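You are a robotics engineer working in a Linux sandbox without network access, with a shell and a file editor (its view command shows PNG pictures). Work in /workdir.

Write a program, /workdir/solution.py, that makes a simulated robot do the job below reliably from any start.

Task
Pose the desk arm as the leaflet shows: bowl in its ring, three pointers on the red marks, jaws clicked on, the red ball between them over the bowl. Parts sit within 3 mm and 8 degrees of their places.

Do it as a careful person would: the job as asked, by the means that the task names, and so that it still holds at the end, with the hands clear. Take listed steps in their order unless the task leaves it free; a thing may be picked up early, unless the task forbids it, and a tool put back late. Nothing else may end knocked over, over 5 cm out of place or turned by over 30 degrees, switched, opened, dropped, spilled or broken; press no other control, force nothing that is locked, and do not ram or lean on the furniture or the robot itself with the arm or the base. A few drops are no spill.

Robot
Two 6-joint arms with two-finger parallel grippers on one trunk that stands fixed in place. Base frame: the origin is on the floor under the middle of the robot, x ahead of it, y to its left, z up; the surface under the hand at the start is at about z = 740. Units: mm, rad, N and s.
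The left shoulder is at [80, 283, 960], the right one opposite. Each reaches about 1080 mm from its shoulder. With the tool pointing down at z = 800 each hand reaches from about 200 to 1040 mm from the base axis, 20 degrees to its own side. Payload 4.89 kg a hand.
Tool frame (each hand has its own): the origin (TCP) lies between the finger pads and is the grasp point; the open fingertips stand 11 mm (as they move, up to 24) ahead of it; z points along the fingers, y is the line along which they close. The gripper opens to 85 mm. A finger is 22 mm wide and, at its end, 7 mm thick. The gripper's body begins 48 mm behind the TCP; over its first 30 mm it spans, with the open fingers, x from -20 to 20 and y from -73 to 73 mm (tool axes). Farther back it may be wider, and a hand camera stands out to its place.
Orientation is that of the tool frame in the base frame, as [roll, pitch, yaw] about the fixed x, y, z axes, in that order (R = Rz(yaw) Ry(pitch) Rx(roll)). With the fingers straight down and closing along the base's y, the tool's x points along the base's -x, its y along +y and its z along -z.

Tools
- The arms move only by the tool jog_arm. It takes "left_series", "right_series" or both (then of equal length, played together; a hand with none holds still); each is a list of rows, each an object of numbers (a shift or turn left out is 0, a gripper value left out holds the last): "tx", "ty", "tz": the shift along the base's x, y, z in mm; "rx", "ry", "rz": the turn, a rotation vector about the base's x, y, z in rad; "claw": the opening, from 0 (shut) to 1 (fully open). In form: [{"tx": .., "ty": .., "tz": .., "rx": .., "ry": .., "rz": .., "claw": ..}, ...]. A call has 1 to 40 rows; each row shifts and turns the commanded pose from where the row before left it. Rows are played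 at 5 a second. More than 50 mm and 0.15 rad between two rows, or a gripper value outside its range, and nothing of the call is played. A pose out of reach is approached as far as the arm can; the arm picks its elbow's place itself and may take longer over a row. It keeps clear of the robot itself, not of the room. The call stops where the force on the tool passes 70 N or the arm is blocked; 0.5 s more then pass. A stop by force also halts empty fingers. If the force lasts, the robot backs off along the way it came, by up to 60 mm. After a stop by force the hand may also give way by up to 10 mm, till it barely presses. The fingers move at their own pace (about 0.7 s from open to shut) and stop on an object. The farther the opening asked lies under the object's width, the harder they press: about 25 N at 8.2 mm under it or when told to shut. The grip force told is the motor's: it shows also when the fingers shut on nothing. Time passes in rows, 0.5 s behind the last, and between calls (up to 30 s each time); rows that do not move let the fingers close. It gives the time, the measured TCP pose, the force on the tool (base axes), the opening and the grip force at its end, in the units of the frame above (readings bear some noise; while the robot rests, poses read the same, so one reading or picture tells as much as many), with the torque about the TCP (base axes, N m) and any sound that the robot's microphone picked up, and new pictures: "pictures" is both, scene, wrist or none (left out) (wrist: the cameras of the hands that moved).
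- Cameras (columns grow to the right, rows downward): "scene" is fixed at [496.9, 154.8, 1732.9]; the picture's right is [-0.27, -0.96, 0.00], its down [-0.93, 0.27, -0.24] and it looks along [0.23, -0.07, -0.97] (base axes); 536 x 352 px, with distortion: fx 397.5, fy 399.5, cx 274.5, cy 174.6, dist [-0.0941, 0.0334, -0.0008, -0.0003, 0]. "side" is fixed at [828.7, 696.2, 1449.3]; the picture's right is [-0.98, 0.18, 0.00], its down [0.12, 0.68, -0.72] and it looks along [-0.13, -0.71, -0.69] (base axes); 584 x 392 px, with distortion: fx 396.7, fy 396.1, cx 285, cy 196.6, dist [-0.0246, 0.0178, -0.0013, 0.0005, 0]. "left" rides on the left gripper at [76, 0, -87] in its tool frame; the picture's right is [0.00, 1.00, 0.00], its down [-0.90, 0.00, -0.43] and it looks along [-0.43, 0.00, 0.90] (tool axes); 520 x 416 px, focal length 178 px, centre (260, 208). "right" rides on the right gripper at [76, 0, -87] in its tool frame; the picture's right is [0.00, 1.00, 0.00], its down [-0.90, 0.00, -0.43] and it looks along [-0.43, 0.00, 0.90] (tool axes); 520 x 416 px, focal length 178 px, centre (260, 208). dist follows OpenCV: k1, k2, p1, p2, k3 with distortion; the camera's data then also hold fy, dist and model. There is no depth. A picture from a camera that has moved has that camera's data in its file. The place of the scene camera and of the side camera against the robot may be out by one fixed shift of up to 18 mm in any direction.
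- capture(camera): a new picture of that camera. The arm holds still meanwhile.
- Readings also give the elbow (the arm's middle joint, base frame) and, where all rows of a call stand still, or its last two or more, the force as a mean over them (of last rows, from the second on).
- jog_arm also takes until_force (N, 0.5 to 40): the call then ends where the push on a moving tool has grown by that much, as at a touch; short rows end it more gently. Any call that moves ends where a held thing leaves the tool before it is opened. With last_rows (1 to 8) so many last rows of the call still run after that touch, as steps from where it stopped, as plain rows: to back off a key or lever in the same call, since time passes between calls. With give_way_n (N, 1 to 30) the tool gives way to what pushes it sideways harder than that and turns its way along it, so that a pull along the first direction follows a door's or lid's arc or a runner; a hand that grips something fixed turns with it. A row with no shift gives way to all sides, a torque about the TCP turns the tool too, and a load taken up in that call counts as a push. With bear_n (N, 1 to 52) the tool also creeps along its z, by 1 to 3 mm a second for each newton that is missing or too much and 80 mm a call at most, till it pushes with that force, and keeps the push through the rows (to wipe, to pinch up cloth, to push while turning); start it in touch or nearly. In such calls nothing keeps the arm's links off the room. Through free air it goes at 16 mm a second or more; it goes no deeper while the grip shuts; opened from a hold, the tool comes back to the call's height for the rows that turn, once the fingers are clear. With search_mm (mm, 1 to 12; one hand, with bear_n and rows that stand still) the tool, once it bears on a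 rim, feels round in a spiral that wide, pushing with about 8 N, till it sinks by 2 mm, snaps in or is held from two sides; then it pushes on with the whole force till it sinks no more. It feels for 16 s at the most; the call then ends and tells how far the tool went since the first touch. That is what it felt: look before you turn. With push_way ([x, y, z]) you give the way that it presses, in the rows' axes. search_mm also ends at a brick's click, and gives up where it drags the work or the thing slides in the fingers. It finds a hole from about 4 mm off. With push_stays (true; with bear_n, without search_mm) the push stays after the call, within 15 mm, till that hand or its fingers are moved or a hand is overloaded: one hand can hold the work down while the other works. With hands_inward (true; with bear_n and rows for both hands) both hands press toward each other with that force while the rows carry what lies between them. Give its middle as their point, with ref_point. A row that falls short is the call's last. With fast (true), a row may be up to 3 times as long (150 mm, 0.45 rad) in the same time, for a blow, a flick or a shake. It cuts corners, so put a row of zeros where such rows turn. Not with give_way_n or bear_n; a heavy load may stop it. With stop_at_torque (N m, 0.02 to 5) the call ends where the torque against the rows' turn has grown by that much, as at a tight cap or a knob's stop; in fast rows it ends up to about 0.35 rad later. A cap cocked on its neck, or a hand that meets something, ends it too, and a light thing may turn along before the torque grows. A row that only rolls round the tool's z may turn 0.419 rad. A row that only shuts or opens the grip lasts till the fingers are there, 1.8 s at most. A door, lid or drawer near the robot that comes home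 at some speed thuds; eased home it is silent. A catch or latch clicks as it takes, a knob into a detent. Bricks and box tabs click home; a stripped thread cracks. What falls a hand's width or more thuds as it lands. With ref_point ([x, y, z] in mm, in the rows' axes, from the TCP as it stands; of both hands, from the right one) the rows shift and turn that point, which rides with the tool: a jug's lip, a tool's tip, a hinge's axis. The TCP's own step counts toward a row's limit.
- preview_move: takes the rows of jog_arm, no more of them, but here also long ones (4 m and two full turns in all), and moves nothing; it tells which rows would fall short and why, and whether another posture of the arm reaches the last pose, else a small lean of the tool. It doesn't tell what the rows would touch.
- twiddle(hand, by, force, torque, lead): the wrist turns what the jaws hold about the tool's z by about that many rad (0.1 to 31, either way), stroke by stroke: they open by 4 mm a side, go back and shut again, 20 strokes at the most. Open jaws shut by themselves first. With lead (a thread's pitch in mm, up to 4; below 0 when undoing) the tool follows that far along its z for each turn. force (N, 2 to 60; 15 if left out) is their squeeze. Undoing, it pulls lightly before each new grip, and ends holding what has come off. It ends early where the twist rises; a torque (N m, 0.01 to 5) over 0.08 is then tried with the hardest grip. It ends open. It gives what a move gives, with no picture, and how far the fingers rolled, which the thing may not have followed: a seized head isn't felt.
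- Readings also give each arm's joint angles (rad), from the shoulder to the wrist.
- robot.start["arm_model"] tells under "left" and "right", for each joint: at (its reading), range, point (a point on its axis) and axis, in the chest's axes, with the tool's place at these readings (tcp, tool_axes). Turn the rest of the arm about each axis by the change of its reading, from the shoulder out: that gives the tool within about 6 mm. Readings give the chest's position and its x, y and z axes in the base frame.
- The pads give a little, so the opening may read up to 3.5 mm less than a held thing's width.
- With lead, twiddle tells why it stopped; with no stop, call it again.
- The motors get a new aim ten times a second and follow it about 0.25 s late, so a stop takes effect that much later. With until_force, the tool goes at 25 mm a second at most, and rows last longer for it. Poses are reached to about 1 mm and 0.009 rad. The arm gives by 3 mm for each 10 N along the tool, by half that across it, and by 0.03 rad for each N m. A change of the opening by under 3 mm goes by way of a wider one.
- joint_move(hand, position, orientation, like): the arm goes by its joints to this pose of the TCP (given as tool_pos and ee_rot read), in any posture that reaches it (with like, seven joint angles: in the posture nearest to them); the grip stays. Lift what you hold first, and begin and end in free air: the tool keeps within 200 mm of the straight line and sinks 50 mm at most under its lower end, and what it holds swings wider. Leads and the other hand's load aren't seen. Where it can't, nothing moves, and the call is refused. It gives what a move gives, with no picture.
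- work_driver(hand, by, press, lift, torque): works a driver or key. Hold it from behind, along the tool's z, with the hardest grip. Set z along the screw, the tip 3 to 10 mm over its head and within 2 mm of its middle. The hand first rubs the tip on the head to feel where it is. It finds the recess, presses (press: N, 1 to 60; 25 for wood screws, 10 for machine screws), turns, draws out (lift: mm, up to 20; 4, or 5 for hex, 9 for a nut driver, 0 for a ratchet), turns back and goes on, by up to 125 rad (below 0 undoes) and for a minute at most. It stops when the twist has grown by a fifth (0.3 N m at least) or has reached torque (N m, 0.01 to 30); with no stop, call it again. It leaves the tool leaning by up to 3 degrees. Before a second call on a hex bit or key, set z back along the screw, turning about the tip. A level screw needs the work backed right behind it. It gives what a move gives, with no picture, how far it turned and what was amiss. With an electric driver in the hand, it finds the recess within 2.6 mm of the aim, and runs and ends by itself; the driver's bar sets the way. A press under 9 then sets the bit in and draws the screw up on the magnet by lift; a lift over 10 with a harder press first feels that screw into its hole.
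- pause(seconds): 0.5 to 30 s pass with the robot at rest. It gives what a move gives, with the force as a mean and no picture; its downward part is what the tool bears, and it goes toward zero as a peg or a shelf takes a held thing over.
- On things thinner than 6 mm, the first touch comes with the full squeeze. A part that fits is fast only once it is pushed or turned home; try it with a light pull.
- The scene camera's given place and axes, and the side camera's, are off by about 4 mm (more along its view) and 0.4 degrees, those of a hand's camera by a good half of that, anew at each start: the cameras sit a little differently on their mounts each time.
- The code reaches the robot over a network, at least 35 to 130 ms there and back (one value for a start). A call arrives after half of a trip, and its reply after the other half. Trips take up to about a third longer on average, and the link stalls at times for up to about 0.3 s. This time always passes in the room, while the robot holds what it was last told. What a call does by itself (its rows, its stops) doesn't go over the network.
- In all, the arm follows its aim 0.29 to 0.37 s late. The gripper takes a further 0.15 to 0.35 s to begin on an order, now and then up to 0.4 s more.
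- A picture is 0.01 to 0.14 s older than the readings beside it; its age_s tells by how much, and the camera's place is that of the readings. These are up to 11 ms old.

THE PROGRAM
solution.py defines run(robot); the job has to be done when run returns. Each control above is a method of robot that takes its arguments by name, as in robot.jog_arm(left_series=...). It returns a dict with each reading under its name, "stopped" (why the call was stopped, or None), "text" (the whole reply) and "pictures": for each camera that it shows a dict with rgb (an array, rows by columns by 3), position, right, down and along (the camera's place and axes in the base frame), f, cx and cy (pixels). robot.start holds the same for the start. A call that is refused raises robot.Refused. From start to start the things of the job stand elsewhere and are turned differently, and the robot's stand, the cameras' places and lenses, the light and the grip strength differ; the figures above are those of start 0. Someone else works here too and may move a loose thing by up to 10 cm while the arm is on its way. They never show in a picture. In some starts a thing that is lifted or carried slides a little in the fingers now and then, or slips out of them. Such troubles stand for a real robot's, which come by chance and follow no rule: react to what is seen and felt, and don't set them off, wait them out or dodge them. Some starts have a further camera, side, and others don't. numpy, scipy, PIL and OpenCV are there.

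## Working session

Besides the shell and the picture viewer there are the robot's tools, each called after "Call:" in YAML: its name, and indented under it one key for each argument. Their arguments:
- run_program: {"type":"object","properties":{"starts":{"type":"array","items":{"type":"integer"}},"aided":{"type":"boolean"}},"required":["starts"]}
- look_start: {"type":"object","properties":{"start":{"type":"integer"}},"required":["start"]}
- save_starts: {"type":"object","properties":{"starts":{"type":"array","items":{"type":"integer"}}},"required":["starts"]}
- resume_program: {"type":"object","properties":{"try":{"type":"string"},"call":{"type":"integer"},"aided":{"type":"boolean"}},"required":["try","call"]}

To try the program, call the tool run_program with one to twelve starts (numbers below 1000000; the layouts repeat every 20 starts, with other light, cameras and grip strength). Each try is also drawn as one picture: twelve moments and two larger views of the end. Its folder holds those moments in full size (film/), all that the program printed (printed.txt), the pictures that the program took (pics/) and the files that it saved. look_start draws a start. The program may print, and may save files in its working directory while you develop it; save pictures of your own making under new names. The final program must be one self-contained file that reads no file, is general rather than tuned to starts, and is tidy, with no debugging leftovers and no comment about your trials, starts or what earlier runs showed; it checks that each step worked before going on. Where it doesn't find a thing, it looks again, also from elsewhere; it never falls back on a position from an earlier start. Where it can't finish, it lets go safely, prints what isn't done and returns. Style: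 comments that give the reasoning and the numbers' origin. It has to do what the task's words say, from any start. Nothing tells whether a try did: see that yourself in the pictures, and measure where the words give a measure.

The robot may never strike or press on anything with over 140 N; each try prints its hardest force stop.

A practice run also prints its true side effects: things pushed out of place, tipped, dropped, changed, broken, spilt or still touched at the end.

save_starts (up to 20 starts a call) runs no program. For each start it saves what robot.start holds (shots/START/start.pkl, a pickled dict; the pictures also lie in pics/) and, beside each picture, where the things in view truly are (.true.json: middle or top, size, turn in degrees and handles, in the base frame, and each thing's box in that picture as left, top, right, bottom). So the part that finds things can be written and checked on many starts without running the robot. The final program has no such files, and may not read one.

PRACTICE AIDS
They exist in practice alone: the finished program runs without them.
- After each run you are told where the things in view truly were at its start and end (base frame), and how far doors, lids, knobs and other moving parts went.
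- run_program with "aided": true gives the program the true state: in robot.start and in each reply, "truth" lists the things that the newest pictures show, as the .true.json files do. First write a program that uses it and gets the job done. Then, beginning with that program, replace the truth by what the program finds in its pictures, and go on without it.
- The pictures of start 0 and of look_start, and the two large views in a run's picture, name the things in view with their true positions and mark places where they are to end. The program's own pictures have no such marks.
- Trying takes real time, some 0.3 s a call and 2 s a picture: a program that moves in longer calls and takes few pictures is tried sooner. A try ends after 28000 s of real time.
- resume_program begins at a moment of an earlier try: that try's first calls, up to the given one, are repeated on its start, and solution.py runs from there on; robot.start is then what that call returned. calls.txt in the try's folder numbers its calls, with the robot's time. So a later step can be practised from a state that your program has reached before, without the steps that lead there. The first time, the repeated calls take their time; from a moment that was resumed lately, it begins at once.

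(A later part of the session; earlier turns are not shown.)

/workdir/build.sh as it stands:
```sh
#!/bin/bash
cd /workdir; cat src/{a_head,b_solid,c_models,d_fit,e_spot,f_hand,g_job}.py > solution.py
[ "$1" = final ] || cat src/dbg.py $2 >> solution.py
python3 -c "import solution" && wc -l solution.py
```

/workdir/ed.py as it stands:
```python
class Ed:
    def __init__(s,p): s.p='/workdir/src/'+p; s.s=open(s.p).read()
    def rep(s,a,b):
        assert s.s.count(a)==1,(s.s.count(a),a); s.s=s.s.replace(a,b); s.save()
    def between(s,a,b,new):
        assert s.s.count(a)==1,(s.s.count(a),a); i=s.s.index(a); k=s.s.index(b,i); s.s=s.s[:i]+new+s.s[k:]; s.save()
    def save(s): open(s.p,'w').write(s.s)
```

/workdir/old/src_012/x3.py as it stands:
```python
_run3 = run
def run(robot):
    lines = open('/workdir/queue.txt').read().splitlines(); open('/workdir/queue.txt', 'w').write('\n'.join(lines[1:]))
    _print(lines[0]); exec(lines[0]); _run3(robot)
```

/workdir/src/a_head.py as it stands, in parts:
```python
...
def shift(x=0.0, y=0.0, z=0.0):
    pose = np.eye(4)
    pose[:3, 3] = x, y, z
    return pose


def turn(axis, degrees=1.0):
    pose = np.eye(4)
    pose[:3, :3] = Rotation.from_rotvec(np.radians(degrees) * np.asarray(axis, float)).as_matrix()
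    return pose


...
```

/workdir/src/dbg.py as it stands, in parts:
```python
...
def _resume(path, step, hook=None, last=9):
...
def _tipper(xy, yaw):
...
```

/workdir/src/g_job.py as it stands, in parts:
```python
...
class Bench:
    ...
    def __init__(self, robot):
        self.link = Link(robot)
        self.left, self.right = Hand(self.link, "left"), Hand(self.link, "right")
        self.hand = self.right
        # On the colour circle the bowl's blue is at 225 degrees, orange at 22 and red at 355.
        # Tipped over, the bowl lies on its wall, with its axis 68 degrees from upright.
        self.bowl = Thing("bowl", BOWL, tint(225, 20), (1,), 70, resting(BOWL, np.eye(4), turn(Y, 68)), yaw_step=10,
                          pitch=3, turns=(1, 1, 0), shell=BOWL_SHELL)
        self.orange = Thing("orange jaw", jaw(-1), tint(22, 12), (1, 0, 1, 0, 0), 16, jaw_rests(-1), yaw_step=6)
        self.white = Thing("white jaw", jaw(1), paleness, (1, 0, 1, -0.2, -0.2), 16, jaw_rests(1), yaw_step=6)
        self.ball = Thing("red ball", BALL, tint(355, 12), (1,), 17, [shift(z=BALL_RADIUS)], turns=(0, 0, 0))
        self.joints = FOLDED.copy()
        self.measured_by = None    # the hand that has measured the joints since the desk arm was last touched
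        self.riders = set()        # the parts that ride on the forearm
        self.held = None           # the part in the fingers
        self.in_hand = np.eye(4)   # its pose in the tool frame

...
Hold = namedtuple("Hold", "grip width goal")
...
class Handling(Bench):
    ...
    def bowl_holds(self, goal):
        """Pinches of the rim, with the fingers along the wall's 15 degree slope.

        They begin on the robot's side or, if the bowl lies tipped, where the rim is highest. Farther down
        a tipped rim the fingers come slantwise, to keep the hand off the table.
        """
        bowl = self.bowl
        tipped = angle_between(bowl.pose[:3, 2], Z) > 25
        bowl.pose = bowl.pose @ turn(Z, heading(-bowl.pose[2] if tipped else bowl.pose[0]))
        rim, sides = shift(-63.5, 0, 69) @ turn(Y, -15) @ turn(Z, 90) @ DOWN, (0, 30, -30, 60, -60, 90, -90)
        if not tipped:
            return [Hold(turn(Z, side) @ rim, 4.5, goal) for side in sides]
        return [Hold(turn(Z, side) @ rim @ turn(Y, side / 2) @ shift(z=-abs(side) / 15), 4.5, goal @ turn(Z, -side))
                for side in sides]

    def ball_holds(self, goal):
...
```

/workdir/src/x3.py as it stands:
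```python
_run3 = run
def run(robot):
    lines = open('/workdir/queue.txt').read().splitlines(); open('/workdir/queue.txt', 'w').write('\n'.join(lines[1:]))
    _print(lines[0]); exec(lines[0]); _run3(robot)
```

Call:
resume_program:
  try: "032_start116"
  call: 66
  aided: true

```text
start 116: the program ran to its end; ended at 208 s after 60 calls; force stops 0; side effects: none; picture: runs/033_start116/film.png
truly, at the start (base frame, mm): target bowl middle [590.0, -205.0, 778.0], turned 80.0 degrees; red trial ball middle [815.0, 305.0, 758.0], turned 90.0 degrees; orange jaw middle [536.0, 218.0, 748.0], turned 90.0 degrees; white jaw middle [730.0, 271.0, 748.0], turned 132.0 degrees; arm turntable middle [714.0, -55.0, 794.0], turned to -30.0 degrees (shut -60.0, open 75.0); upper arm link middle [751.0, 9.0, 810.0], turned to -0.0 degrees (shut -5.0, open 100.0); forearm link middle [792.0, 79.0, 809.0], turned to 0.0 degrees (shut -20.0, open 90.0); green bus lead middle [703.0, 600.0, 743.0]; green trial ball middle [815.0, 355.0, 758.0], turned 90.0 degrees
truly, at the end (base frame, mm): target bowl middle [663.0, 138.0, 786.0], turned 50.0 degrees; red trial ball middle [815.0, 305.0, 758.0], turned 90.0 degrees; orange jaw middle [536.0, 218.0, 748.0], turned 90.0 degrees; white jaw middle [730.0, 271.0, 748.0], turned 132.0 degrees
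truly, parts that move: arm turntable turns from -60 (shut) to 75 (open) degrees: -30 at the start, -30 to -30 on the way, -30 at the end; upper arm link turns from -5 (shut) to 100 (open) degrees: -0 at the start, -0 to -0 on the way, -0 at the end; forearm link turns from -20 (shut) to 90 (open) degrees: 0 at the start, 0 to 0 on the way, 0 at the end
_resume('032_start116/s66.pkl', 1, None, 2)
[60] real 151 cpu 6 pics 10
```

Call:
resume_program:
  try: "032_start116"
  call: 48
  aided: true

```text
start 116: the program ran to its end; ended at 192 s after 66 calls; force stops 0; side effects: none; picture: runs/034_start116/film.png
truly, at the start (base frame, mm): target bowl middle [590.0, -205.0, 778.0], turned 80.0 degrees; red trial ball middle [815.0, 305.0, 758.0], turned 90.0 degrees; orange jaw middle [536.0, 218.0, 748.0], turned 90.0 degrees; white jaw middle [730.0, 271.0, 748.0], turned 132.0 degrees; arm turntable middle [714.0, -55.0, 794.0], turned to -30.0 degrees (shut -60.0, open 75.0); upper arm link middle [751.0, 9.0, 810.0], turned to -0.0 degrees (shut -5.0, open 100.0); forearm link middle [792.0, 79.0, 809.0], turned to 0.0 degrees (shut -20.0, open 90.0); green bus lead middle [703.0, 600.0, 743.0]; green trial ball middle [815.0, 355.0, 758.0], turned 90.0 degrees
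truly, at the end (base frame, mm): target bowl middle [664.0, 138.0, 786.0], turned 82.0 degrees; red trial ball middle [815.0, 305.0, 758.0], turned 90.0 degrees; orange jaw middle [536.0, 218.0, 748.0], turned 90.0 degrees; white jaw middle [730.0, 271.0, 748.0], turned 132.0 degrees
truly, parts that move: arm turntable turns from -60 (shut) to 75 (open) degrees: -30 at the start, -30 to -30 on the way, -30 at the end; upper arm link turns from -5 (shut) to 100 (open) degrees: -0 at the start, -0 to -0 on the way, -0 at the end; forearm link turns from -20 (shut) to 90 (open) degrees: 0 at the start, 0 to 0 on the way, 0 at the end
_resume('032_start116/s48.pkl', 1, _tipper((-150,60), 0), 2)
[14] Trouble (hook): the right hand ended 156 mm from its aim: stopped in row 11 (right hand): the held thing left 
[66] real 121 cpu 4 pics 12
```

Call:
resume_program:
  try: "032_start116"
  call: 48
  aided: true

```text
start 116: the program ran to its end; ended at 190 s after 62 calls; force stops 0; side effects: none; picture: runs/035_start116/film.png
truly, at the start (base frame, mm): target bowl middle [590.0, -205.0, 778.0], turned 80.0 degrees; red trial ball middle [815.0, 305.0, 758.0], turned 90.0 degrees; orange jaw middle [536.0, 218.0, 748.0], turned 90.0 degrees; white jaw middle [730.0, 271.0, 748.0], turned 132.0 degrees; arm turntable middle [714.0, -55.0, 794.0], turned to -30.0 degrees (shut -60.0, open 75.0); upper arm link middle [751.0, 9.0, 810.0], turned to -0.0 degrees (shut -5.0, open 100.0); forearm link middle [792.0, 79.0, 809.0], turned to 0.0 degrees (shut -20.0, open 90.0); green bus lead middle [703.0, 600.0, 743.0]; green trial ball middle [815.0, 355.0, 758.0], turned 90.0 degrees
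truly, at the end (base frame, mm): target bowl middle [665.0, 137.0, 786.0], turned 90.0 degrees; red trial ball middle [815.0, 305.0, 758.0], turned 90.0 degrees; orange jaw middle [536.0, 218.0, 748.0], turned 90.0 degrees; white jaw middle [730.0, 271.0, 748.0], turned 132.0 degrees
truly, parts that move: arm turntable turns from -60 (shut) to 75 (open) degrees: -30 at the start, -30 to -30 on the way, -30 at the end; upper arm link turns from -5 (shut) to 100 (open) degrees: -0 at the start, -0 to -0 on the way, -0 at the end; forearm link turns from -20 (shut) to 90 (open) degrees: 0 at the start, 0 to 0 on the way, 0 at the end
_resume('032_start116/s48.pkl', 1, _tipper((-160,100), 250), 2)
TIPPED
[62] real 73 cpu 4 pics 12
```

```bash
cd /workdir; for d in 033 034 035; do echo == $d; grep -v "fit \|STATE" runs/${d}_start116/log.txt | cut -c1-190; done
```

```text
== 033
[13 t137] examine bowl True [666.37  84.45 778.83] rpy [ -0.6  61.6 100.1] | rel [  3.35 -51.85  29.91] rpy [ -0.6  61.6 100. ] | true [661.0, 118.0, 797.0] 78.0 62
[13 t137] examine bowl True [666.37  84.45 778.83] rpy [ -0.6  61.6 100.1] | rel [  3.35 -51.85  29.91] rpy [ -0.6  61.6 100. ] | true [661.0, 118.0, 797.0] 78.0 62
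[13 t137] bowl_placed False 
[29 t160] pick bowl  [ 41.24 -42.33  77.26] rpy [ 176.6  -33.3 -144.9] op 6.9
[31 t165] bring  
[32 t165] check_hold  [ 40.49 -42.14  75.54] rpy [ 175.1  -32.7 -144. ] op 6.9
[34 t168] check_hold  [ 40.93 -41.67  75.14] rpy [ 175.2  -33.1 -144. ] op 6.9
[50 t189] lower  [-0.44 -0.42  0.11] F [-0.1 -0.4  4.4]
[52 t193] move_bowl  
[58 t203] examine bowl True [661.75 137.07 748.38] rpy [ 0.7  0.2 59.6] | rel [-1.14  0.79 -0.54] rpy [ 0.7  0.2 59.4] | true [663.0, 138.0, 786.0] 50.0 0
[58 t203] bowl_placed True 
[60 t208] real 151 cpu 6 pics 10
== 034
[13 t103] pick bowl  [ -0.47 -41.58  83.42] rpy [-179.6  -15.7  -90.2] op 5.0
[14 t106]     jog_arm stopped in row 11 (right hand): the held thing left the tool; the commanded pose is now the measured one []
[14 t106] Trouble (hook): the right hand ended 156 mm from its aim: stopped in row 11 (right hand): the held thing left the tool; the commanded pose is now the measured one
[28 t130] examine bowl True [ 574.41 -210.98  740.31] rpy [ 0.5  0.1 10. ] | rel [ -89.33 -347.05   -8.61] rpy [0.5 0.1 9.9] | true [575.0, -210.0, 778.0] 81.0 0
[28 t130] examine bowl True [ 574.41 -210.98  740.31] rpy [ 0.5  0.1 10. ] | rel [ -89.33 -347.05   -8.61] rpy [0.5 0.1 9.9] | true [575.0, -210.0, 778.0] 81.0 0
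[28 t130] bowl_placed False 
[38 t148] pick bowl  [  0.47 -42.31  83.95] rpy [-179.9  -15.7  -89.8] op 5.3
[40 t154] bring  
[41 t154] check_hold  [  0.59 -41.62  84.63] rpy [179.8 -14.8 -90.3] op 5.3
[43 t156] check_hold  [  1.15 -39.78  82.66] rpy [179.1 -16.2 -89.8] op 5.3
[56 t172] lower  [ 0.4  -0.04  0.51] F [ 0.1 -0.1  2.1]
[58 t176] move_bowl  
[64 t186] examine bowl True [663.17 137.47 748.42] rpy [0.4 0.6 0.1] | rel [ 0.29  1.18 -0.5 ] rpy [ 0.4  0.6 -0. ] | true [664.0, 138.0, 786.0] 82.0 0
[64 t186] bowl_placed True 
[66 t192] real 121 cpu 4 pics 12
== 035
[10 t99] pick bowl  [  0.61 -42.47  84.16] rpy [179.7 -15.4 -89.9] op 5.1
[25 t131] examine bowl True [565.79  84.55 770.89] rpy [ -11.4   60.6 -128.2] | rel [-97.23 -51.51  21.97] rpy [ -11.4   60.6 -128.3] | true [552.0, 55.0, 790.0] -25.0 62
[25 t131] examine bowl True [565.79  84.55 770.89] rpy [ -11.4   60.6 -128.2] | rel [-97.23 -51.51  21.97] rpy [ -11.4   60.6 -128.3] | true [552.0, 55.0, 790.0] -25.0 62
[25 t131] bowl_placed False 
[34 t145] pick bowl  [ -0.09 -43.69  82.7 ] rpy [-180.   -14.7  -90. ] op 2.6
[36 t152] bring  
[37 t152] check_hold  [  1.5  -40.73  82.29] rpy [179.2 -15.8 -89. ] op 2.6
[39 t154] check_hold  [  0.71 -40.05  82.  ] rpy [179.4 -15.9 -88.7] op 2.6
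[52 t170] lower  [ 0.15 -0.52  0.84] F [-1.  -0.3  2.8]
[54 t174] move_bowl  
[60 t184] examine bowl True [663.58 136.12 748.32] rpy [ 0.1  0.6 -1. ] | rel [ 0.69 -0.17 -0.6 ] rpy [ 0.1  0.6 -1.1] | true [665.0, 137.0, 786.0] 90.0 0
[60 t184] bowl_placed True 
[62 t190] real 73 cpu 4 pics 12
```

```bash
cd /workdir; cat > /tmp/e6.py <<'E'
import sys; sys.path.insert(0,'/workdir')
from ed import Ed
g=Ed('g_job.py')
g.rep('turn(Y, 68)','turn(Y, 63)')
g.rep('with its axis 68 degrees from upright.','which slopes by 27 degrees at the height of its weight.')
g.rep('''        return [Hold(turn(Z, side) @ rim @ turn(Y, side / 2) @ shift(z=-abs(side) / 15), 4.5, goal @ turn(Z, -side))
                for side in sides]
''','''        return [Hold(turn(Z, side) @ rim @ turn(Y, side / 2) @ shift(z=-abs(side) / 15), 4.5 + abs(side) / 30,
                     goal @ turn(Z, -side)) for side in sides]
''')
g.rep('''        a tipped rim the fingers come slantwise, to keep the hand off the table.
''','''        a tipped rim the fingers come slantwise, to keep the hand off the table; they then span more of
        the wall's curve, so they take it less deep and stay wider apart.
''')
E
python3 /tmp/e6.py; ./build.sh dev src/x3.py
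cat > queue.txt <<'E'
_resume('032_start114/s48.pkl', 1, _tipper((-65,160), 10), 2)
_resume('032_start114/s48.pkl', 1, _tipper((-150,-30), 170), 2)
_resume('032_start119/s50.pkl', 1, _tipper((-150,90), 20), 2)
_resume('032_start119/s50.pkl', 1, _tipper((-70,170), 70), 2)
E
```

```text
1471 solution.py
```

Call:
resume_program:
  try: "032_start114"
  call: 48
  aided: true

```text
start 114: the program ran to its end; ended at 201 s after 68 calls; force stops 0; side effects: none; picture: runs/036_start114/film.png
truly, at the start (base frame, mm): target bowl middle [733.0, -291.0, 778.0], turned -9.0 degrees; red trial ball middle [715.0, 205.0, 758.0], turned 90.0 degrees; orange jaw middle [447.0, 129.0, 748.0], turned 104.0 degrees; white jaw middle [584.0, 174.0, 748.0], turned 120.0 degrees; arm turntable middle [614.0, -155.0, 794.0], turned to -30.0 degrees (shut -60.0, open 75.0); green bus plug middle [704.0, 474.0, 747.0], turned -90.0 degrees; upper arm link middle [651.0, -91.0, 810.0], turned to -0.0 degrees (shut -5.0, open 100.0); green trial ball middle [715.0, 255.0, 758.0], turned 90.0 degrees; green bus plug middle [704.0, 526.0, 747.0], turned -90.0 degrees; green bus lead middle [603.0, 500.0, 743.0]; white bus plug middle [704.0, 604.0, 747.0], turned -90.0 degrees; forearm link middle [692.0, -21.0, 809.0], turned to 0.0 degrees (shut -20.0, open 90.0); yellow trial ball middle [715.0, 155.0, 758.0], turned 90.0 degrees; leaflet middle [905.0, 154.0, 873.0], turned -83.0 degrees; white bus lead middle [603.0, 630.0, 743.0]; white bus plug middle [704.0, 656.0, 747.0], turned -90.0 degrees
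truly, at the end (base frame, mm): target bowl middle [564.0, 38.0, 786.0], turned -13.0 degrees; red trial ball middle [715.0, 205.0, 758.0], turned 90.0 degrees; orange jaw middle [447.0, 129.0, 748.0], turned 104.0 degrees; white jaw middle [584.0, 174.0, 748.0], turned 120.0 degrees; green bus lead middle [603.0, 500.0, 743.0]; white bus lead middle [603.0, 630.0, 743.0]
truly, parts that move: arm turntable turns from -60 (shut) to 75 (open) degrees: -30 at the start, -30 to -30 on the way, -30 at the end; upper arm link turns from -5 (shut) to 100 (open) degrees: -0 at the start, -0 to -0 on the way, -0 at the end; forearm link turns from -20 (shut) to 90 (open) degrees: 0 at the start, 0 to 0 on the way, 0 at the end
_resume('032_start114/s48.pkl', 1, _tipper((-65,160), 10), 2)
TIPPED
[68] real 129 cpu 6 pics 12
```

Call:
resume_program:
  try: "032_start114"
  call: 48
  aided: true

```text
start 114: the program ran to its end; ended at 204 s after 72 calls; force stops 0; side effects: none; picture: runs/037_start114/film.png
truly, at the start (base frame, mm): target bowl middle [733.0, -291.0, 778.0], turned -9.0 degrees; red trial ball middle [715.0, 205.0, 758.0], turned 90.0 degrees; orange jaw middle [447.0, 129.0, 748.0], turned 104.0 degrees; white jaw middle [584.0, 174.0, 748.0], turned 120.0 degrees; arm turntable middle [614.0, -155.0, 794.0], turned to -30.0 degrees (shut -60.0, open 75.0); green bus plug middle [704.0, 474.0, 747.0], turned -90.0 degrees; upper arm link middle [651.0, -91.0, 810.0], turned to -0.0 degrees (shut -5.0, open 100.0); green trial ball middle [715.0, 255.0, 758.0], turned 90.0 degrees; green bus plug middle [704.0, 526.0, 747.0], turned -90.0 degrees; green bus lead middle [603.0, 500.0, 743.0]; white bus plug middle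 [704.0, 604.0, 747.0], turned -90.0 degrees; forearm link middle [692.0, -21.0, 809.0], turned to 0.0 degrees (shut -20.0, open 90.0); yellow trial ball middle [715.0, 155.0, 758.0], turned 90.0 degrees; leaflet middle [905.0, 154.0, 873.0], turned -83.0 degrees; white bus lead middle [603.0, 630.0, 743.0]; white bus plug middle [704.0, 656.0, 747.0], turned -90.0 degrees
truly, at the end (base frame, mm): target bowl middle [565.0, 37.0, 786.0], turned 115.0 degrees; red trial ball middle [715.0, 205.0, 758.0], turned 90.0 degrees; orange jaw middle [447.0, 129.0, 748.0], turned 104.0 degrees; white jaw middle [584.0, 174.0, 748.0], turned 120.0 degrees; green bus lead middle [603.0, 500.0, 743.0]; white bus lead middle [603.0, 630.0, 743.0]
truly, parts that move: arm turntable turns from -60 (shut) to 75 (open) degrees: -30 at the start, -30 to -30 on the way, -30 at the end; upper arm link turns from -5 (shut) to 100 (open) degrees: -0 at the start, -0 to -0 on the way, -0 at the end; forearm link turns from -20 (shut) to 90 (open) degrees: 0 at the start, 0 to 0 on the way, 0 at the end
_resume('032_start114/s48.pkl', 1, _tipper((-150,-30), 170), 2)
[14] Trouble (hook): the right hand ended 173 mm from its aim: stopped in row 19 (right hand): the held thing left 
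[72] real 90 cpu 5 pics 12
```

Call:
resume_program:
  try: "032_start119"
  call: 50
  aided: true

```text
start 119: the program ran to its end; ended at 195 s after 67 calls; force stops 0; side effects: none; picture: runs/038_start119/film.png
truly, at the start (base frame, mm): target bowl middle [817.0, -335.0, 778.0], turned 128.0 degrees; red trial ball middle [915.0, 255.0, 758.0], turned 90.0 degrees; orange jaw middle [753.0, 250.0, 748.0], turned 128.0 degrees; white jaw middle [847.0, 221.0, 748.0], turned 130.0 degrees; arm turntable middle [814.0, -104.0, 794.0], turned to -30.0 degrees (shut -60.0, open 75.0); upper arm link middle [851.0, -41.0, 810.0], turned to -0.0 degrees (shut -5.0, open 100.0); forearm link middle [892.0, 29.0, 809.0], turned to 0.0 degrees (shut -20.0, open 90.0)
truly, at the end (base frame, mm): target bowl middle [764.0, 88.0, 786.0], turned -137.0 degrees; red trial ball middle [915.0, 255.0, 758.0], turned 90.0 degrees; orange jaw middle [753.0, 250.0, 748.0], turned 128.0 degrees; white jaw middle [847.0, 221.0, 748.0], turned 130.0 degrees
truly, parts that move: arm turntable turns from -60 (shut) to 75 (open) degrees: -30 at the start, -30 to -30 on the way, -30 at the end; upper arm link turns from -5 (shut) to 100 (open) degrees: -0 at the start, -0 to -0 on the way, -0 at the end; forearm link turns from -20 (shut) to 90 (open) degrees: 0 at the start, 0 to 0 on the way, 0 at the end
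_resume('032_start119/s50.pkl', 1, _tipper((-150,90), 20), 2)
TIPPED
[67] real 122 cpu 5 pics 12
```

Call:
resume_program:
  try: "032_start119"
  call: 50
  aided: true

```text
start 119: the program ran to its end; ended at 205 s after 79 calls; force stops 0; side effects: none; picture: runs/039_start119/film.png
truly, at the start (base frame, mm): target bowl middle [817.0, -335.0, 778.0], turned 128.0 degrees; red trial ball middle [915.0, 255.0, 758.0], turned 90.0 degrees; orange jaw middle [753.0, 250.0, 748.0], turned 128.0 degrees; white jaw middle [847.0, 221.0, 748.0], turned 130.0 degrees; arm turntable middle [814.0, -104.0, 794.0], turned to -30.0 degrees (shut -60.0, open 75.0); upper arm link middle [851.0, -41.0, 810.0], turned to -0.0 degrees (shut -5.0, open 100.0); forearm link middle [892.0, 29.0, 809.0], turned to 0.0 degrees (shut -20.0, open 90.0)
truly, at the end (base frame, mm): target bowl middle [763.0, 88.0, 786.0], turned 150.0 degrees; red trial ball middle [915.0, 255.0, 758.0], turned 90.0 degrees; orange jaw middle [753.0, 250.0, 748.0], turned 128.0 degrees; white jaw middle [847.0, 221.0, 748.0], turned 130.0 degrees
truly, parts that move: arm turntable turns from -60 (shut) to 75 (open) degrees: -30 at the start, -30 to -30 on the way, -30 at the end; upper arm link turns from -5 (shut) to 100 (open) degrees: -0 at the start, -0 to -0 on the way, -0 at the end; forearm link turns from -20 (shut) to 90 (open) degrees: 0 at the start, 0 to 0 on the way, 0 at the end
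_resume('032_start119/s50.pkl', 1, _tipper((-70,170), 70), 2)
TIPPED
[79] real 102 cpu 12 pics 12
```

```bash
cd /workdir; for d in runs/03[6-9]_*; do echo == $d; grep -v "fit \|STATE\|bring" $d/log.txt | sed 's/| rel[^|]*//' | uniq | cut -c1-170 | head -24; done
```

```text
== runs/036_start114
[13 t103] pick bowl  [ -0.37 -43.61  83.5 ] rpy [-180.   -15.2  -90. ] op 3.2
[28 t137] examine bowl True [513.21  -6.48 783.77] rpy [-7.8 61.9  0.2] | true [546.0, -1.0, 802.0] -14.0 62
[28 t137] bowl_placed False 
[37 t155] pick bowl  [  0.34 -43.29  83.18] rpy [179.9 -14.9 -89.6] op 2.6
[40 t159] check_hold  [  1.89 -40.92  84.31] rpy [-180.   -15.9  -89.4] op 2.6
[42 t161] check_hold  [  1.72 -41.    84.41] rpy [-179.9  -15.8  -89.4] op 2.6
[58 t182] lower  [ 0.27 -0.28  0.1 ] F [0.  0.4 4.4]
[60 t186] move_bowl  
[66 t196] examine bowl True [563.75  36.8  748.54] rpy [-0.   0.6 -0.4] | true [564.0, 38.0, 786.0] -13.0 0
[66 t196] bowl_placed True 
[68 t201] real 129 cpu 6 pics 12
== runs/037_start114
[13 t104] pick bowl  [ -0.47 -42.81  83.63] rpy [-180.   -15.3  -90. ] op 3.2
[14 t108]     jog_arm stopped in row 19 (right hand): the held thing left the tool; the commanded pose is now the measured one ['heard: thud']
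[14 t108] Trouble (hook): the right hand ended 173 mm from its aim: stopped in row 19 (right hand): the held thing left the tool; the commanded pose is now the measured o
[28 t132] examine bowl True [ 735.5  -350.9   771.56] rpy [ -5.1  61.5 -39.8] | true [763.0, -369.0, 790.0] 91.0 62
[28 t132] bowl_placed False 
[41 t153] pick bowl  [-21.85 -43.78  82.61] rpy [-173.8  -20.4  -63.1] op 4.0
[45 t164] check_hold  [-21.07 -40.95  85.92] rpy [-172.8  -21.3  -63.6] op 4.0
[47 t165] check_hold  [-21.44 -39.92  85.08] rpy [-173.   -21.6  -63.8] op 4.0
[62 t185] lower  [ 0.35 -0.01 -0.02] F [0.2 0.  3.5]
[64 t189] move_bowl  
[70 t199] examine bowl True [564.95  36.34 748.41] rpy [ -0.3   0.3 -29.7] | true [565.0, 37.0, 786.0] 115.0 0
[70 t199] bowl_placed True 
[72 t204] real 90 cpu 5 pics 12
== runs/038_start119
[16 t105] pick bowl  [-40.85 -43.49  75.78] rpy [-148.9  -12.8  -97.5] op 6.4
[31 t138] examine bowl True [606.83 -52.78 740.46] rpy [ 0.2 -0.2 70. ] | true [606.0, -53.0, 778.0] -136.0 0
[31 t138] bowl_placed False 
[39 t154] pick bowl  [  0.17 -42.9   83.71] rpy [-179.9  -15.2  -89.8] op 4.3
[42 t157] check_hold  [  2.55 -40.93  83.75] rpy [179.8 -16.4 -89.5] op 4.3
[44 t159] check_hold  [  2.59 -41.06  83.31] rpy [179.9 -16.4 -89.9] op 4.3
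[57 t175] lower  [-0.22 -0.42  0.66] F [-0.3  0.   2.6]
[59 t179] move_bowl  
[65 t190] examine bowl True [764.77  87.8  748.38] rpy [ 0.2  0.1 -0. ] | true [764.0, 88.0, 786.0] -137.0 0
[65 t190] bowl_placed True 
[67 t195] real 122 cpu 5 pics 12
== runs/039_start119
[19 t106] pick bowl  [ 59.21 -43.04  64.03] rpy [134.1 -10.5 -79.2] op 7.1
[34 t139] examine bowl True [752.18  38.8  778.91] rpy [-0.5 61.  80. ] | true [757.0, 72.0, 798.0] 155.0 62
[34 t139] bowl_placed False 
[52 t163] pick bowl  [ 58.52 -43.58  65.01] rpy [-164.5  -45.3  179.3] op 6.8
[55 t167] check_hold  [ 58.58 -42.53  63.22] rpy [-164.1  -46.1  178.5] op 6.8
[57 t170] check_hold  [ 58.53 -42.73  63.38] rpy [-163.   -45.8  177. ] op 6.8
[69 t186] lower  [-0.97 -0.15  0.38] F [-0.1 -0.1  3.3]
[71 t190] move_bowl  
[77 t200] examine bowl True [763.72  88.67 748.48] rpy [ 0.3 -0.4 91.8] | true [763.0, 88.0, 786.0] 150.0 0
[77 t200] bowl_placed True 
[79 t205] real 102 cpu 12 pics 12
```

```bash
cd /workdir; ./build.sh; rm -rf old/src_013; cp -r src old/src_013
cat > sm.sh <<'E'
#!/bin/bash
# one line per run: troubles and unusual events
for d in "$@"; do echo "$d $(tail -1 $d/log.txt | cut -d' ' -f1,2) oor=$(grep -c 'out of reach' $d/log.txt) pose=$(grep -c 'STATE pose_arm' $d/log.txt) aside=$(grep -c set_aside $d/log.txt) $(grep -h 'Trouble\|Not done\|thud' $d/log.txt | cut -c1-110 | head -5 | tr '\n' ';')"; done
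E
chmod +x sm.sh; ./sm.sh runs/032_*
```

```text
1467 solution.py
runs/032_start100 [446 t731] oor=0 pose=5 aside=0 
runs/032_start102 [407 t630] oor=0 pose=4 aside=0 
runs/032_start104 [356 t595] oor=0 pose=2 aside=0 
runs/032_start106 [388 t646] oor=0 pose=3 aside=0 
runs/032_start110 [319 t538] oor=0 pose=1 aside=0 [57 t103] Trouble: the right hand ended 333 mm from its aim: stopped in row 14 (right hand): the held thing le;
runs/032_start112 [405 t630] oor=0 pose=3 aside=0 
runs/032_start113 [368 t570] oor=0 pose=3 aside=0 
runs/032_start114 [352 t586] oor=0 pose=2 aside=0 
runs/032_start116 [583 t906] oor=0 pose=0 aside=0 [63 t108] Trouble: the bowl does not sit right in the fingers;[117 t192] Trouble: the bowl was not found;[162 t260] Trouble: the bowl was not found;[209 t332] Trouble: the bowl was not found;[254 t399] Trouble: the bowl was not found;
runs/032_start117 [410 t629] oor=0 pose=3 aside=0 
runs/032_start119 [371 t533] oor=0 pose=2 aside=0 
```

Call:
run_program:
  starts: [116,201,203,205,207,208,209,211,215,218,222,226]
  aided: true

```text
start 116: the program ran to its end; ended at 568 s after 346 calls; force stops 0; side effects: none; picture: runs/040_start116/film.png
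truly, at the start (base frame, mm): target bowl middle [590.0, -205.0, 778.0], turned 80.0 degrees; red trial ball middle [815.0, 305.0, 758.0], turned 90.0 degrees; orange jaw middle [536.0, 218.0, 748.0], turned 90.0 degrees; white jaw middle [730.0, 271.0, 748.0], turned 132.0 degrees; arm turntable middle [714.0, -55.0, 794.0], turned to -30.0 degrees (shut -60.0, open 75.0); upper arm link middle [751.0, 9.0, 810.0], turned to -0.0 degrees (shut -5.0, open 100.0); forearm link middle [792.0, 79.0, 809.0], turned to 0.0 degrees (shut -20.0, open 90.0); green bus lead middle [703.0, 600.0, 743.0]; green trial ball middle [815.0, 355.0, 758.0], turned 90.0 degrees
truly, at the end (base frame, mm): target bowl middle [664.0, 138.0, 786.0], turned 80.0 degrees; red trial ball middle [664.0, 137.0, 889.0], turned 104.0 degrees; orange jaw middle [652.0, 114.0, 882.0], turned 135.0 degrees; white jaw middle [685.0, 122.0, 882.0], turned 135.0 degrees
truly, parts that move: arm turntable turns from -60 (shut) to 75 (open) degrees: -30 at the start, -30.4 to 16.4 on the way, 15.1 at the end; upper arm link turns from -5 (shut) to 100 (open) degrees: -0 at the start, -0 to 45.4 on the way, 45.3 at the end; forearm link turns from -20 (shut) to 90 (open) degrees: 0 at the start, -1.3 to 45.8 on the way, 45.6 at the end
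[346] real 617 cpu 56 pics 74

start 201: the program ran to its end; ended at 607 s after 392 calls; force stops 0; side effects: none; picture: runs/040_start201/film.png
truly, at the start (base frame, mm): target bowl middle [812.0, -354.0, 778.0], turned 159.0 degrees; red trial ball middle [915.0, 205.0, 758.0], turned 90.0 degrees; orange jaw middle [722.0, 201.0, 748.0], turned 109.0 degrees; white jaw middle [846.0, 198.0, 748.0], turned 137.0 degrees; arm turntable middle [814.0, -155.0, 794.0], turned to -30.0 degrees (shut -60.0, open 75.0); upper arm link middle [851.0, -91.0, 810.0], turned to -0.0 degrees (shut -5.0, open 100.0); forearm link middle [892.0, -21.0, 809.0], turned to 0.0 degrees (shut -20.0, open 90.0); green trial ball middle [915.0, 255.0, 758.0], turned 90.0 degrees; green bus lead middle [803.0, 500.0, 743.0]; yellow trial ball middle [915.0, 155.0, 758.0], turned 90.0 degrees
truly, at the end (base frame, mm): target bowl middle [765.0, 38.0, 786.0], turned 159.0 degrees; red trial ball middle [763.0, 37.0, 889.0], turned 103.0 degrees; orange jaw middle [751.0, 15.0, 881.0], turned 135.0 degrees; white jaw middle [785.0, 23.0, 881.0], turned 135.0 degrees
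truly, parts that move: arm turntable turns from -60 (shut) to 75 (open) degrees: -30 at the start, -30.4 to 15.5 on the way, 15.1 at the end; upper arm link turns from -5 (shut) to 100 (open) degrees: -0 at the start, -0 to 45.1 on the way, 44.9 at the end; forearm link turns from -20 (shut) to 90 (open) degrees: 0 at the start, -2.4 to 45.4 on the way, 45.2 at the end
[392] real 675 cpu 68 pics 83

start 203: the program ran to its end; ended at 942 s after 512 calls; force stops 0; side effects: none; picture: runs/040_start203/film.png
truly, at the start (base frame, mm): target bowl middle [841.0, -267.0, 778.0], turned 21.0 degrees; red trial ball middle [865.0, 255.0, 758.0], turned 90.0 degrees; orange jaw middle [605.0, 205.0, 748.0], turned 143.0 degrees; white jaw middle [791.0, 236.0, 748.0], turned -108.0 degrees; arm turntable middle [764.0, -104.0, 794.0], turned to -30.0 degrees (shut -60.0, open 75.0); upper arm link middle [801.0, -41.0, 810.0], turned to -0.0 degrees (shut -5.0, open 100.0); green bus lead middle [753.0, 551.0, 743.0]; green trial ball middle [865.0, 305.0, 758.0], turned 90.0 degrees; forearm link middle [842.0, 29.0, 809.0], turned to 0.0 degrees (shut -20.0, open 90.0); green bus plug middle [854.0, 524.0, 747.0], turned -90.0 degrees; yellow trial ball middle [865.0, 205.0, 758.0], turned 90.0 degrees; green bus plug middle [854.0, 576.0, 747.0], turned -90.0 degrees; white bus lead middle [753.0, 681.0, 743.0]
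truly, at the end (base frame, mm): target bowl middle [713.0, 88.0, 786.0], turned 20.0 degrees; red trial ball middle [713.0, 87.0, 889.0], turned 105.0 degrees; orange jaw middle [701.0, 65.0, 882.0], turned 135.0 degrees; white jaw middle [735.0, 73.0, 882.0], turned 135.0 degrees
truly, parts that move: arm turntable turns from -60 (shut) to 75 (open) degrees: -30 at the start, -30.4 to 15.7 on the way, 15.1 at the end; upper arm link turns from -5 (shut) to 100 (open) degrees: -0 at the start, -0.1 to 46.8 on the way, 44.8 at the end; forearm link turns from -20 (shut) to 90 (open) degrees: 0 at the start, -2.3 to 47.6 on the way, 44.7 at the end
[512] real 1080 cpu 236 pics 112

start 205: the program ran to its end; ended at 573 s after 334 calls; force stops 0; side effects: none; picture: runs/040_start205/film.png
truly, at the start (base frame, mm): target bowl middle [657.0, -248.0, 778.0], turned 80.0 degrees; red trial ball middle [765.0, 305.0, 758.0], turned 90.0 degrees; orange jaw middle [604.0, 312.0, 748.0], turned 111.0 degrees; white jaw middle [683.0, 260.0, 748.0], turned 122.0 degrees; arm turntable middle [664.0, -55.0, 794.0], turned to -30.0 degrees (shut -60.0, open 75.0); upper arm link middle [701.0, 9.0, 810.0], turned to -0.0 degrees (shut -5.0, open 100.0); forearm link middle [742.0, 79.0, 809.0], turned to 0.0 degrees (shut -20.0, open 90.0); green trial ball middle [765.0, 355.0, 758.0], turned 90.0 degrees; green bus lead middle [653.0, 600.0, 743.0]; yellow trial ball middle [765.0, 255.0, 758.0], turned 90.0 degrees
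truly, at the end (base frame, mm): target bowl middle [613.0, 137.0, 786.0], turned 81.0 degrees; red trial ball middle [614.0, 137.0, 888.0], turned 106.0 degrees; orange jaw middle [602.0, 115.0, 881.0], turned 135.0 degrees; white jaw middle [636.0, 123.0, 881.0], turned 135.0 degrees; green bus lead middle [653.0, 600.0, 743.0]
truly, parts that move: arm turntable turns from -60 (shut) to 75 (open) degrees: -30 at the start, -30.1 to 15.6 on the way, 14.8 at the end; upper arm link turns from -5 (shut) to 100 (open) degrees: -0 at the start, -0.1 to 45.6 on the way, 44.9 at the end; forearm link turns from -20 (shut) to 90 (open) degrees: 0 at the start, -1.5 to 46 on the way, 45.2 at the end
[334] real 646 cpu 60 pics 78

start 207: the program ran to its end; ended at 659 s after 384 calls; force stops 0; side effects: none; picture: runs/040_start207/film.png
truly, at the start (base frame, mm): target bowl middle [720.0, -208.0, 778.0], turned 168.0 degrees; red trial ball middle [765.0, 355.0, 758.0], turned 90.0 degrees; orange jaw middle [536.0, 304.0, 748.0], turned 122.0 degrees; white jaw middle [655.0, 357.0, 748.0], turned 112.0 degrees; arm turntable middle [664.0, -5.0, 794.0], turned to -30.0 degrees (shut -60.0, open 75.0); upper arm link middle [701.0, 59.0, 810.0], turned to -0.0 degrees (shut -5.0, open 100.0); forearm link middle [742.0, 129.0, 809.0], turned to 0.0 degrees (shut -20.0, open 90.0); green trial ball middle [765.0, 405.0, 758.0], turned 90.0 degrees; yellow trial ball middle [765.0, 305.0, 758.0], turned 90.0 degrees; green bus lead middle [653.0, 650.0, 743.0]
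truly, at the end (base frame, mm): target bowl middle [614.0, 188.0, 786.0], turned 167.0 degrees; red trial ball middle [614.0, 187.0, 890.0], turned 105.0 degrees; orange jaw middle [601.0, 164.0, 883.0], turned 136.0 degrees; white jaw middle [636.0, 172.0, 883.0], turned 135.0 degrees; green bus lead middle [653.0, 650.0, 743.0]
truly, parts that move: arm turntable turns from -60 (shut) to 75 (open) degrees: -30 at the start, -30.1 to 15.5 on the way, 14.9 at the end; upper arm link turns from -5 (shut) to 100 (open) degrees: -0 at the start, -0.1 to 45.9 on the way, 45.3 at the end; forearm link turns from -20 (shut) to 90 (open) degrees: 0 at the start, -1.2 to 45.2 on the way, 45 at the end
[182] Trouble: the orange jaw is no longer where it was seen
[384] real 732 cpu 65 pics 85

start 208: the program ran to its end; ended at 781 s after 508 calls; force stops 0; side effects: none; picture: runs/040_start208/film.png
truly, at the start (base frame, mm): target bowl middle [948.0, -307.0, 778.0], turned -84.0 degrees; red trial ball middle [915.0, 305.0, 758.0], turned 90.0 degrees; orange jaw middle [696.0, 262.0, 748.0], turned 137.0 degrees; white jaw middle [806.0, 295.0, 748.0], turned 121.0 degrees; arm turntable middle [814.0, -55.0, 794.0], turned to -30.0 degrees (shut -60.0, open 75.0); upper arm link middle [851.0, 9.0, 810.0], turned to -0.0 degrees (shut -5.0, open 100.0)
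truly, at the end (base frame, mm): target bowl middle [764.0, 138.0, 786.0], turned -84.0 degrees; red trial ball middle [764.0, 137.0, 890.0], turned 105.0 degrees; orange jaw middle [752.0, 115.0, 882.0], turned 134.0 degrees; white jaw middle [786.0, 123.0, 882.0], turned 135.0 degrees
truly, parts that move: arm turntable turns from -60 (shut) to 75 (open) degrees: -30 at the start, -30.4 to 15.5 on the way, 14.9 at the end; upper arm link turns from -5 (shut) to 100 (open) degrees: -0 at the start, -0 to 45.6 on the way, 44.8 at the end; forearm link turns from -20 (shut) to 90 (open) degrees: 0 at the start, -1.4 to 46.5 on the way, 44.5 at the end
[508] real 797 cpu 75 pics 95

start 209: the program ran to its end; ended at 600 s after 346 calls; force stops 0; side effects: none; picture: runs/040_start209/film.png
truly, at the start (base frame, mm): target bowl middle [718.0, -199.0, 778.0], turned -103.0 degrees; red trial ball middle [815.0, 355.0, 758.0], turned 90.0 degrees; orange jaw middle [659.0, 362.0, 748.0], turned 105.0 degrees; white jaw middle [743.0, 327.0, 748.0], turned 108.0 degrees; arm turntable middle [714.0, -5.0, 794.0], turned to -30.0 degrees (shut -60.0, open 75.0); upper arm link middle [751.0, 59.0, 810.0], turned to -0.0 degrees (shut -5.0, open 100.0); forearm link middle [792.0, 129.0, 809.0], turned to 0.0 degrees (shut -20.0, open 90.0); green trial ball middle [815.0, 405.0, 758.0], turned 90.0 degrees; yellow trial ball middle [815.0, 305.0, 758.0], turned 90.0 degrees; green bus lead middle [703.0, 650.0, 743.0]; green bus plug middle [804.0, 624.0, 747.0], turned -90.0 degrees
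truly, at the end (base frame, mm): target bowl middle [664.0, 187.0, 786.0], turned -102.0 degrees; red trial ball middle [663.0, 187.0, 890.0], turned 109.0 degrees; orange jaw middle [651.0, 164.0, 882.0], turned 136.0 degrees; white jaw middle [685.0, 173.0, 882.0], turned 135.0 degrees
truly, parts that move: arm turntable turns from -60 (shut) to 75 (open) degrees: -30 at the start, -30.6 to 15.5 on the way, 15.2 at the end; upper arm link turns from -5 (shut) to 100 (open) degrees: -0 at the start, -0 to 45 on the way, 45 at the end; forearm link turns from -20 (shut) to 90 (open) degrees: 0 at the start, -2 to 45.2 on the way, 44.8 at the end
[346] real 636 cpu 60 pics 74

start 211: the program ran to its end; ended at 744 s after 429 calls; force stops 0; side effects: none; picture: runs/040_start211/film.png
truly, at the start (base frame, mm): target bowl middle [819.0, -425.0, 778.0], turned -81.0 degrees; red trial ball middle [915.0, 155.0, 758.0], turned 90.0 degrees; orange jaw middle [652.0, 40.0, 748.0], turned 115.0 degrees; white jaw middle [765.0, 137.0, 748.0], turned 110.0 degrees; arm turntable middle [814.0, -205.0, 794.0], turned to -30.0 degrees (shut -60.0, open 75.0); upper arm link middle [851.0, -141.0, 810.0], turned to -0.0 degrees (shut -5.0, open 100.0); forearm link middle [892.0, -71.0, 809.0], turned to 0.0 degrees (shut -20.0, open 90.0); green bus lead middle [803.0, 450.0, 743.0]
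truly, at the end (base frame, mm): target bowl middle [764.0, -13.0, 786.0], turned -81.0 degrees; red trial ball middle [915.0, 155.0, 758.0], turned 90.0 degrees; orange jaw middle [659.0, 34.0, 748.0], turned 114.0 degrees; white jaw middle [765.0, 137.0, 748.0], turned 110.0 degrees
truly, parts that move: arm turntable turns from -60 (shut) to 75 (open) degrees: -30 at the start, -30.1 to 15.7 on the way, 15.3 at the end; upper arm link turns from -5 (shut) to 100 (open) degrees: -0 at the start, -0.1 to 46 on the way, 44.6 at the end; forearm link turns from -20 (shut) to 90 (open) degrees: 0 at the start, -1.9 to 44.6 on the way, 44.6 at the end
[213] Trouble: the fingers shut to 6 mm on the orange jaw
[233] Trouble: the fingers shut to 6 mm on the orange jaw
[253] Trouble: the fingers shut to 6 mm on the orange jaw
[269] Trouble: the fingers shut to 6 mm on the orange jaw
[286] Trouble: the fingers shut to 6 mm on the orange jaw
[307] Trouble: the fingers shut to 6 mm on the orange jaw
[328] Trouble: the fingers shut to 6 mm on the orange jaw
[346] Trouble: the fingers shut to 6 mm on the orange jaw
[367] Trouble: the fingers shut to 6 mm on the orange jaw
[383] Trouble: the fingers shut to 6 mm on the orange jaw
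[404] Trouble: the fingers shut to 6 mm on the orange jaw
[425] Trouble: the fingers shut to 6 mm on the orange jaw
[427] Not done: click the orange jaw on
[427] Not done: click the white jaw on
[427] Not done: check the pointers with the jaws on
[427] Not done: lay the red ball between the jaws
[427] Not done: check the bowl
[427] Not done: check the pointers with the ball on
[427] Not done: check the ball
[427] Not done: check the pointers a last time
[429] real 718 cpu 68 pics 94

start 215: the program ran to its end; ended at 622 s after 369 calls; force stops 0; side effects: none; picture: runs/040_start215/film.png
truly, at the start (base frame, mm): target bowl middle [743.0, -293.0, 778.0], turned -30.0 degrees; red trial ball middle [865.0, 305.0, 758.0], turned 90.0 degrees; orange jaw middle [671.0, 283.0, 748.0], turned 120.0 degrees; white jaw middle [768.0, 295.0, 748.0], turned 135.0 degrees; arm turntable middle [764.0, -55.0, 794.0], turned to -30.0 degrees (shut -60.0, open 75.0); upper arm link middle [801.0, 9.0, 810.0], turned to -0.0 degrees (shut -5.0, open 100.0); forearm link middle [842.0, 79.0, 809.0], turned to 0.0 degrees (shut -20.0, open 90.0)
truly, at the end (base frame, mm): target bowl middle [714.0, 137.0, 786.0], turned -30.0 degrees; red trial ball middle [713.0, 136.0, 889.0], turned 105.0 degrees; orange jaw middle [700.0, 114.0, 882.0], turned 136.0 degrees; white jaw middle [734.0, 122.0, 882.0], turned 135.0 degrees
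truly, parts that move: arm turntable turns from -60 (shut) to 75 (open) degrees: -30 at the start, -30 to 16 on the way, 15.3 at the end; upper arm link turns from -5 (shut) to 100 (open) degrees: -0 at the start, -0.1 to 45.8 on the way, 45.4 at the end; forearm link turns from -20 (shut) to 90 (open) degrees: 0 at the start, -1.5 to 46.5 on the way, 45.6 at the end
[369] real 666 cpu 65 pics 82

start 218: the program ran to its end; ended at 910 s after 516 calls; force stops 0; side effects: none; picture: runs/040_start218/film.png
truly, at the start (base frame, mm): target bowl middle [635.0, -312.0, 778.0], turned 85.0 degrees; red trial ball middle [815.0, 205.0, 758.0], turned 90.0 degrees; orange jaw middle [645.0, 185.0, 748.0], turned 142.0 degrees; white jaw middle [736.0, 177.0, 748.0], turned 131.0 degrees; arm turntable middle [714.0, -155.0, 794.0], turned to -30.0 degrees (shut -60.0, open 75.0); upper arm link middle [751.0, -91.0, 810.0], turned to -0.0 degrees (shut -5.0, open 100.0); green bus lead middle [703.0, 500.0, 743.0]; forearm link middle [792.0, -21.0, 809.0], turned to 0.0 degrees (shut -20.0, open 90.0); green trial ball middle [815.0, 255.0, 758.0], turned 90.0 degrees; green bus plug middle [804.0, 474.0, 747.0], turned -90.0 degrees; green bus plug middle [804.0, 526.0, 747.0], turned -90.0 degrees; yellow trial ball middle [815.0, 155.0, 758.0], turned 90.0 degrees; white bus lead middle [703.0, 630.0, 743.0]; white bus plug middle [804.0, 604.0, 747.0], turned -90.0 degrees
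truly, at the end (base frame, mm): target bowl middle [664.0, 38.0, 786.0], turned 42.0 degrees; red trial ball middle [664.0, 37.0, 889.0], turned 103.0 degrees; orange jaw middle [652.0, 14.0, 881.0], turned 135.0 degrees; white jaw middle [685.0, 23.0, 881.0], turned 135.0 degrees
truly, parts that move: arm turntable turns from -60 (shut) to 75 (open) degrees: -30 at the start, -30 to 15.1 on the way, 15 at the end; upper arm link turns from -5 (shut) to 100 (open) degrees: -0 at the start, -0.1 to 45.1 on the way, 45.1 at the end; forearm link turns from -20 (shut) to 90 (open) degrees: 0 at the start, -2.5 to 45.7 on the way, 45.5 at the end
[64] Trouble: the bowl does not sit right in the fingers
[516] real 864 cpu 81 pics 104

start 222: the program ran to its end; ended at 670 s after 414 calls; force stops 0; side effects: none; picture: runs/040_start222/film.png
truly, at the start (base frame, mm): target bowl middle [745.0, -269.0, 778.0], turned 94.0 degrees; red trial ball middle [915.0, 305.0, 758.0], turned 90.0 degrees; orange jaw middle [637.0, 216.0, 748.0], turned 111.0 degrees; white jaw middle [837.0, 308.0, 748.0], turned 104.0 degrees; arm turntable middle [814.0, -54.0, 794.0], turned to -30.0 degrees (shut -60.0, open 75.0); upper arm link middle [851.0, 9.0, 810.0], turned to -0.0 degrees (shut -5.0, open 100.0); forearm link middle [892.0, 79.0, 809.0], turned to 0.0 degrees (shut -20.0, open 90.0); green trial ball middle [915.0, 355.0, 758.0], turned 90.0 degrees; green bus lead middle [803.0, 601.0, 743.0]; yellow trial ball middle [915.0, 255.0, 758.0], turned 90.0 degrees
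truly, at the end (base frame, mm): target bowl middle [764.0, 137.0, 786.0], turned 92.0 degrees; red trial ball middle [764.0, 137.0, 889.0], turned 106.0 degrees; orange jaw middle [752.0, 115.0, 882.0], turned 135.0 degrees; white jaw middle [785.0, 123.0, 882.0], turned 136.0 degrees
truly, parts that move: arm turntable turns from -60 (shut) to 75 (open) degrees: -30 at the start, -30.1 to 15.7 on the way, 14.9 at the end; upper arm link turns from -5 (shut) to 100 (open) degrees: -0 at the start, -0 to 45.5 on the way, 45.2 at the end; forearm link turns from -20 (shut) to 90 (open) degrees: 0 at the start, -1.6 to 45.5 on the way, 45.5 at the end
[414] real 772 cpu 91 pics 91

start 226: the program ran to its end; ended at 687 s after 433 calls; force stops 0; side effects: none; picture: runs/040_start226/film.png
truly, at the start (base frame, mm): target bowl middle [677.0, -369.0, 778.0], turned 133.0 degrees; red trial ball middle [815.0, 155.0, 758.0], turned 90.0 degrees; orange jaw middle [610.0, 125.0, 748.0], turned 126.0 degrees; white jaw middle [709.0, 144.0, 748.0], turned 115.0 degrees; arm turntable middle [714.0, -205.0, 794.0], turned to -30.0 degrees (shut -60.0, open 75.0); upper arm link middle [751.0, -141.0, 810.0], turned to -0.0 degrees (shut -5.0, open 100.0); green trial ball middle [815.0, 205.0, 758.0], turned 90.0 degrees; yellow trial ball middle [815.0, 105.0, 758.0], turned 90.0 degrees; forearm link middle [792.0, -71.0, 809.0], turned to 0.0 degrees (shut -20.0, open 90.0); green bus lead middle [703.0, 450.0, 743.0]; green bus plug middle [804.0, 424.0, 747.0], turned -90.0 degrees; leaflet middle [956.0, 104.0, 873.0], turned -87.0 degrees; green bus plug middle [804.0, 476.0, 747.0], turned -90.0 degrees; white bus plug middle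 [804.0, 554.0, 747.0], turned -90.0 degrees; white bus lead middle [703.0, 580.0, 743.0]
truly, at the end (base frame, mm): target bowl middle [664.0, -13.0, 786.0], turned 137.0 degrees; red trial ball middle [663.0, -13.0, 887.0], turned 105.0 degrees; orange jaw middle [651.0, -36.0, 880.0], turned 135.0 degrees; white jaw middle [685.0, -28.0, 880.0], turned 135.0 degrees
truly, parts that move: arm turntable turns from -60 (shut) to 75 (open) degrees: -30 at the start, -30 to 16.2 on the way, 15.1 at the end; upper arm link turns from -5 (shut) to 100 (open) degrees: -0 at the start, -0 to 45.5 on the way, 45.2 at the end; forearm link turns from -20 (shut) to 90 (open) degrees: 0 at the start, -2.1 to 47 on the way, 46.1 at the end
[63] Trouble: the right hand ended 338 mm from its aim: stopped in row 9 (right hand): the held thing left the tool
[433] real 709 cpu 70 pics 93
```

```bash
cd /workdir; awk -F'[[ ]' '{n=$2+0; if (n>=175 && n<=236) print}' runs/040_start211/log.txt | cut -c1-210 | grep -v STATE | head -30
```

```text
[180 t268]   fit read_joints [41, 42] [15.23 44.75 44.77] 0.94 [15.3, 44.6, 44.6]
[180 t268] arm_posed True 
[194 t286]   fit read_joints [43, 44] [15.28 44.75 44.83] 0.85 [15.3, 44.6, 44.6]
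[203 t307]   fit examine [46, 47] [ 0.25 -1.55 -0.46  0.05 -0.53  0.78] 0.92 
[203 t307] examine orange jaw True [648.58  16.58 739.54] rpy [ 0.  -0.5 84.8] | rel [ 100.63   83.16 -133.35] rpy [  0.1  -0.6 -20.5] | true [652.0, 40.0, 748.0] 115.0 0
[203 t307] seated orange jaw False 
[203 t307] pick orange jaw  NONE
[203 t307] pick orange jaw  NONE
[207 t318]   fit check_still_there [48] [ 0.18  0.2  -0.13  0.01  0.02 -0.23] 0.98 
[209 t321]   fit check_still_there [49] [ 0.35  0.01 -0.28  0.    0.08 -0.28] 0.94 
[213 t327] Trouble: the fingers shut to 6 mm on the orange jaw
[221 t343]   fit examine [50, 51] [-0.4   0.46 -0.56  0.04  0.   -0.33] 0.91 
[221 t343] examine orange jaw True [648.09  16.23 738.97] rpy [ 0.1 -0.5 84.4] | rel [ 100.42   83.72 -133.92] rpy [  0.1  -0.6 -20.8] | true [652.0, 40.0, 748.0] 115.0 0
[221 t343] seated orange jaw False 
[221 t343] pick orange jaw  NONE
[221 t343] pick orange jaw  NONE
[225 t348]   fit check_still_there [52] [-0.36  0.02  0.05 -0.    0.01 -0.03] 0.97 
[227 t351]   fit check_still_there [53] [-0.27 -0.09  0.15  0.    0.03 -0.08] 0.94 
[233 t360] Trouble: the fingers shut to 6 mm on the orange jaw
```

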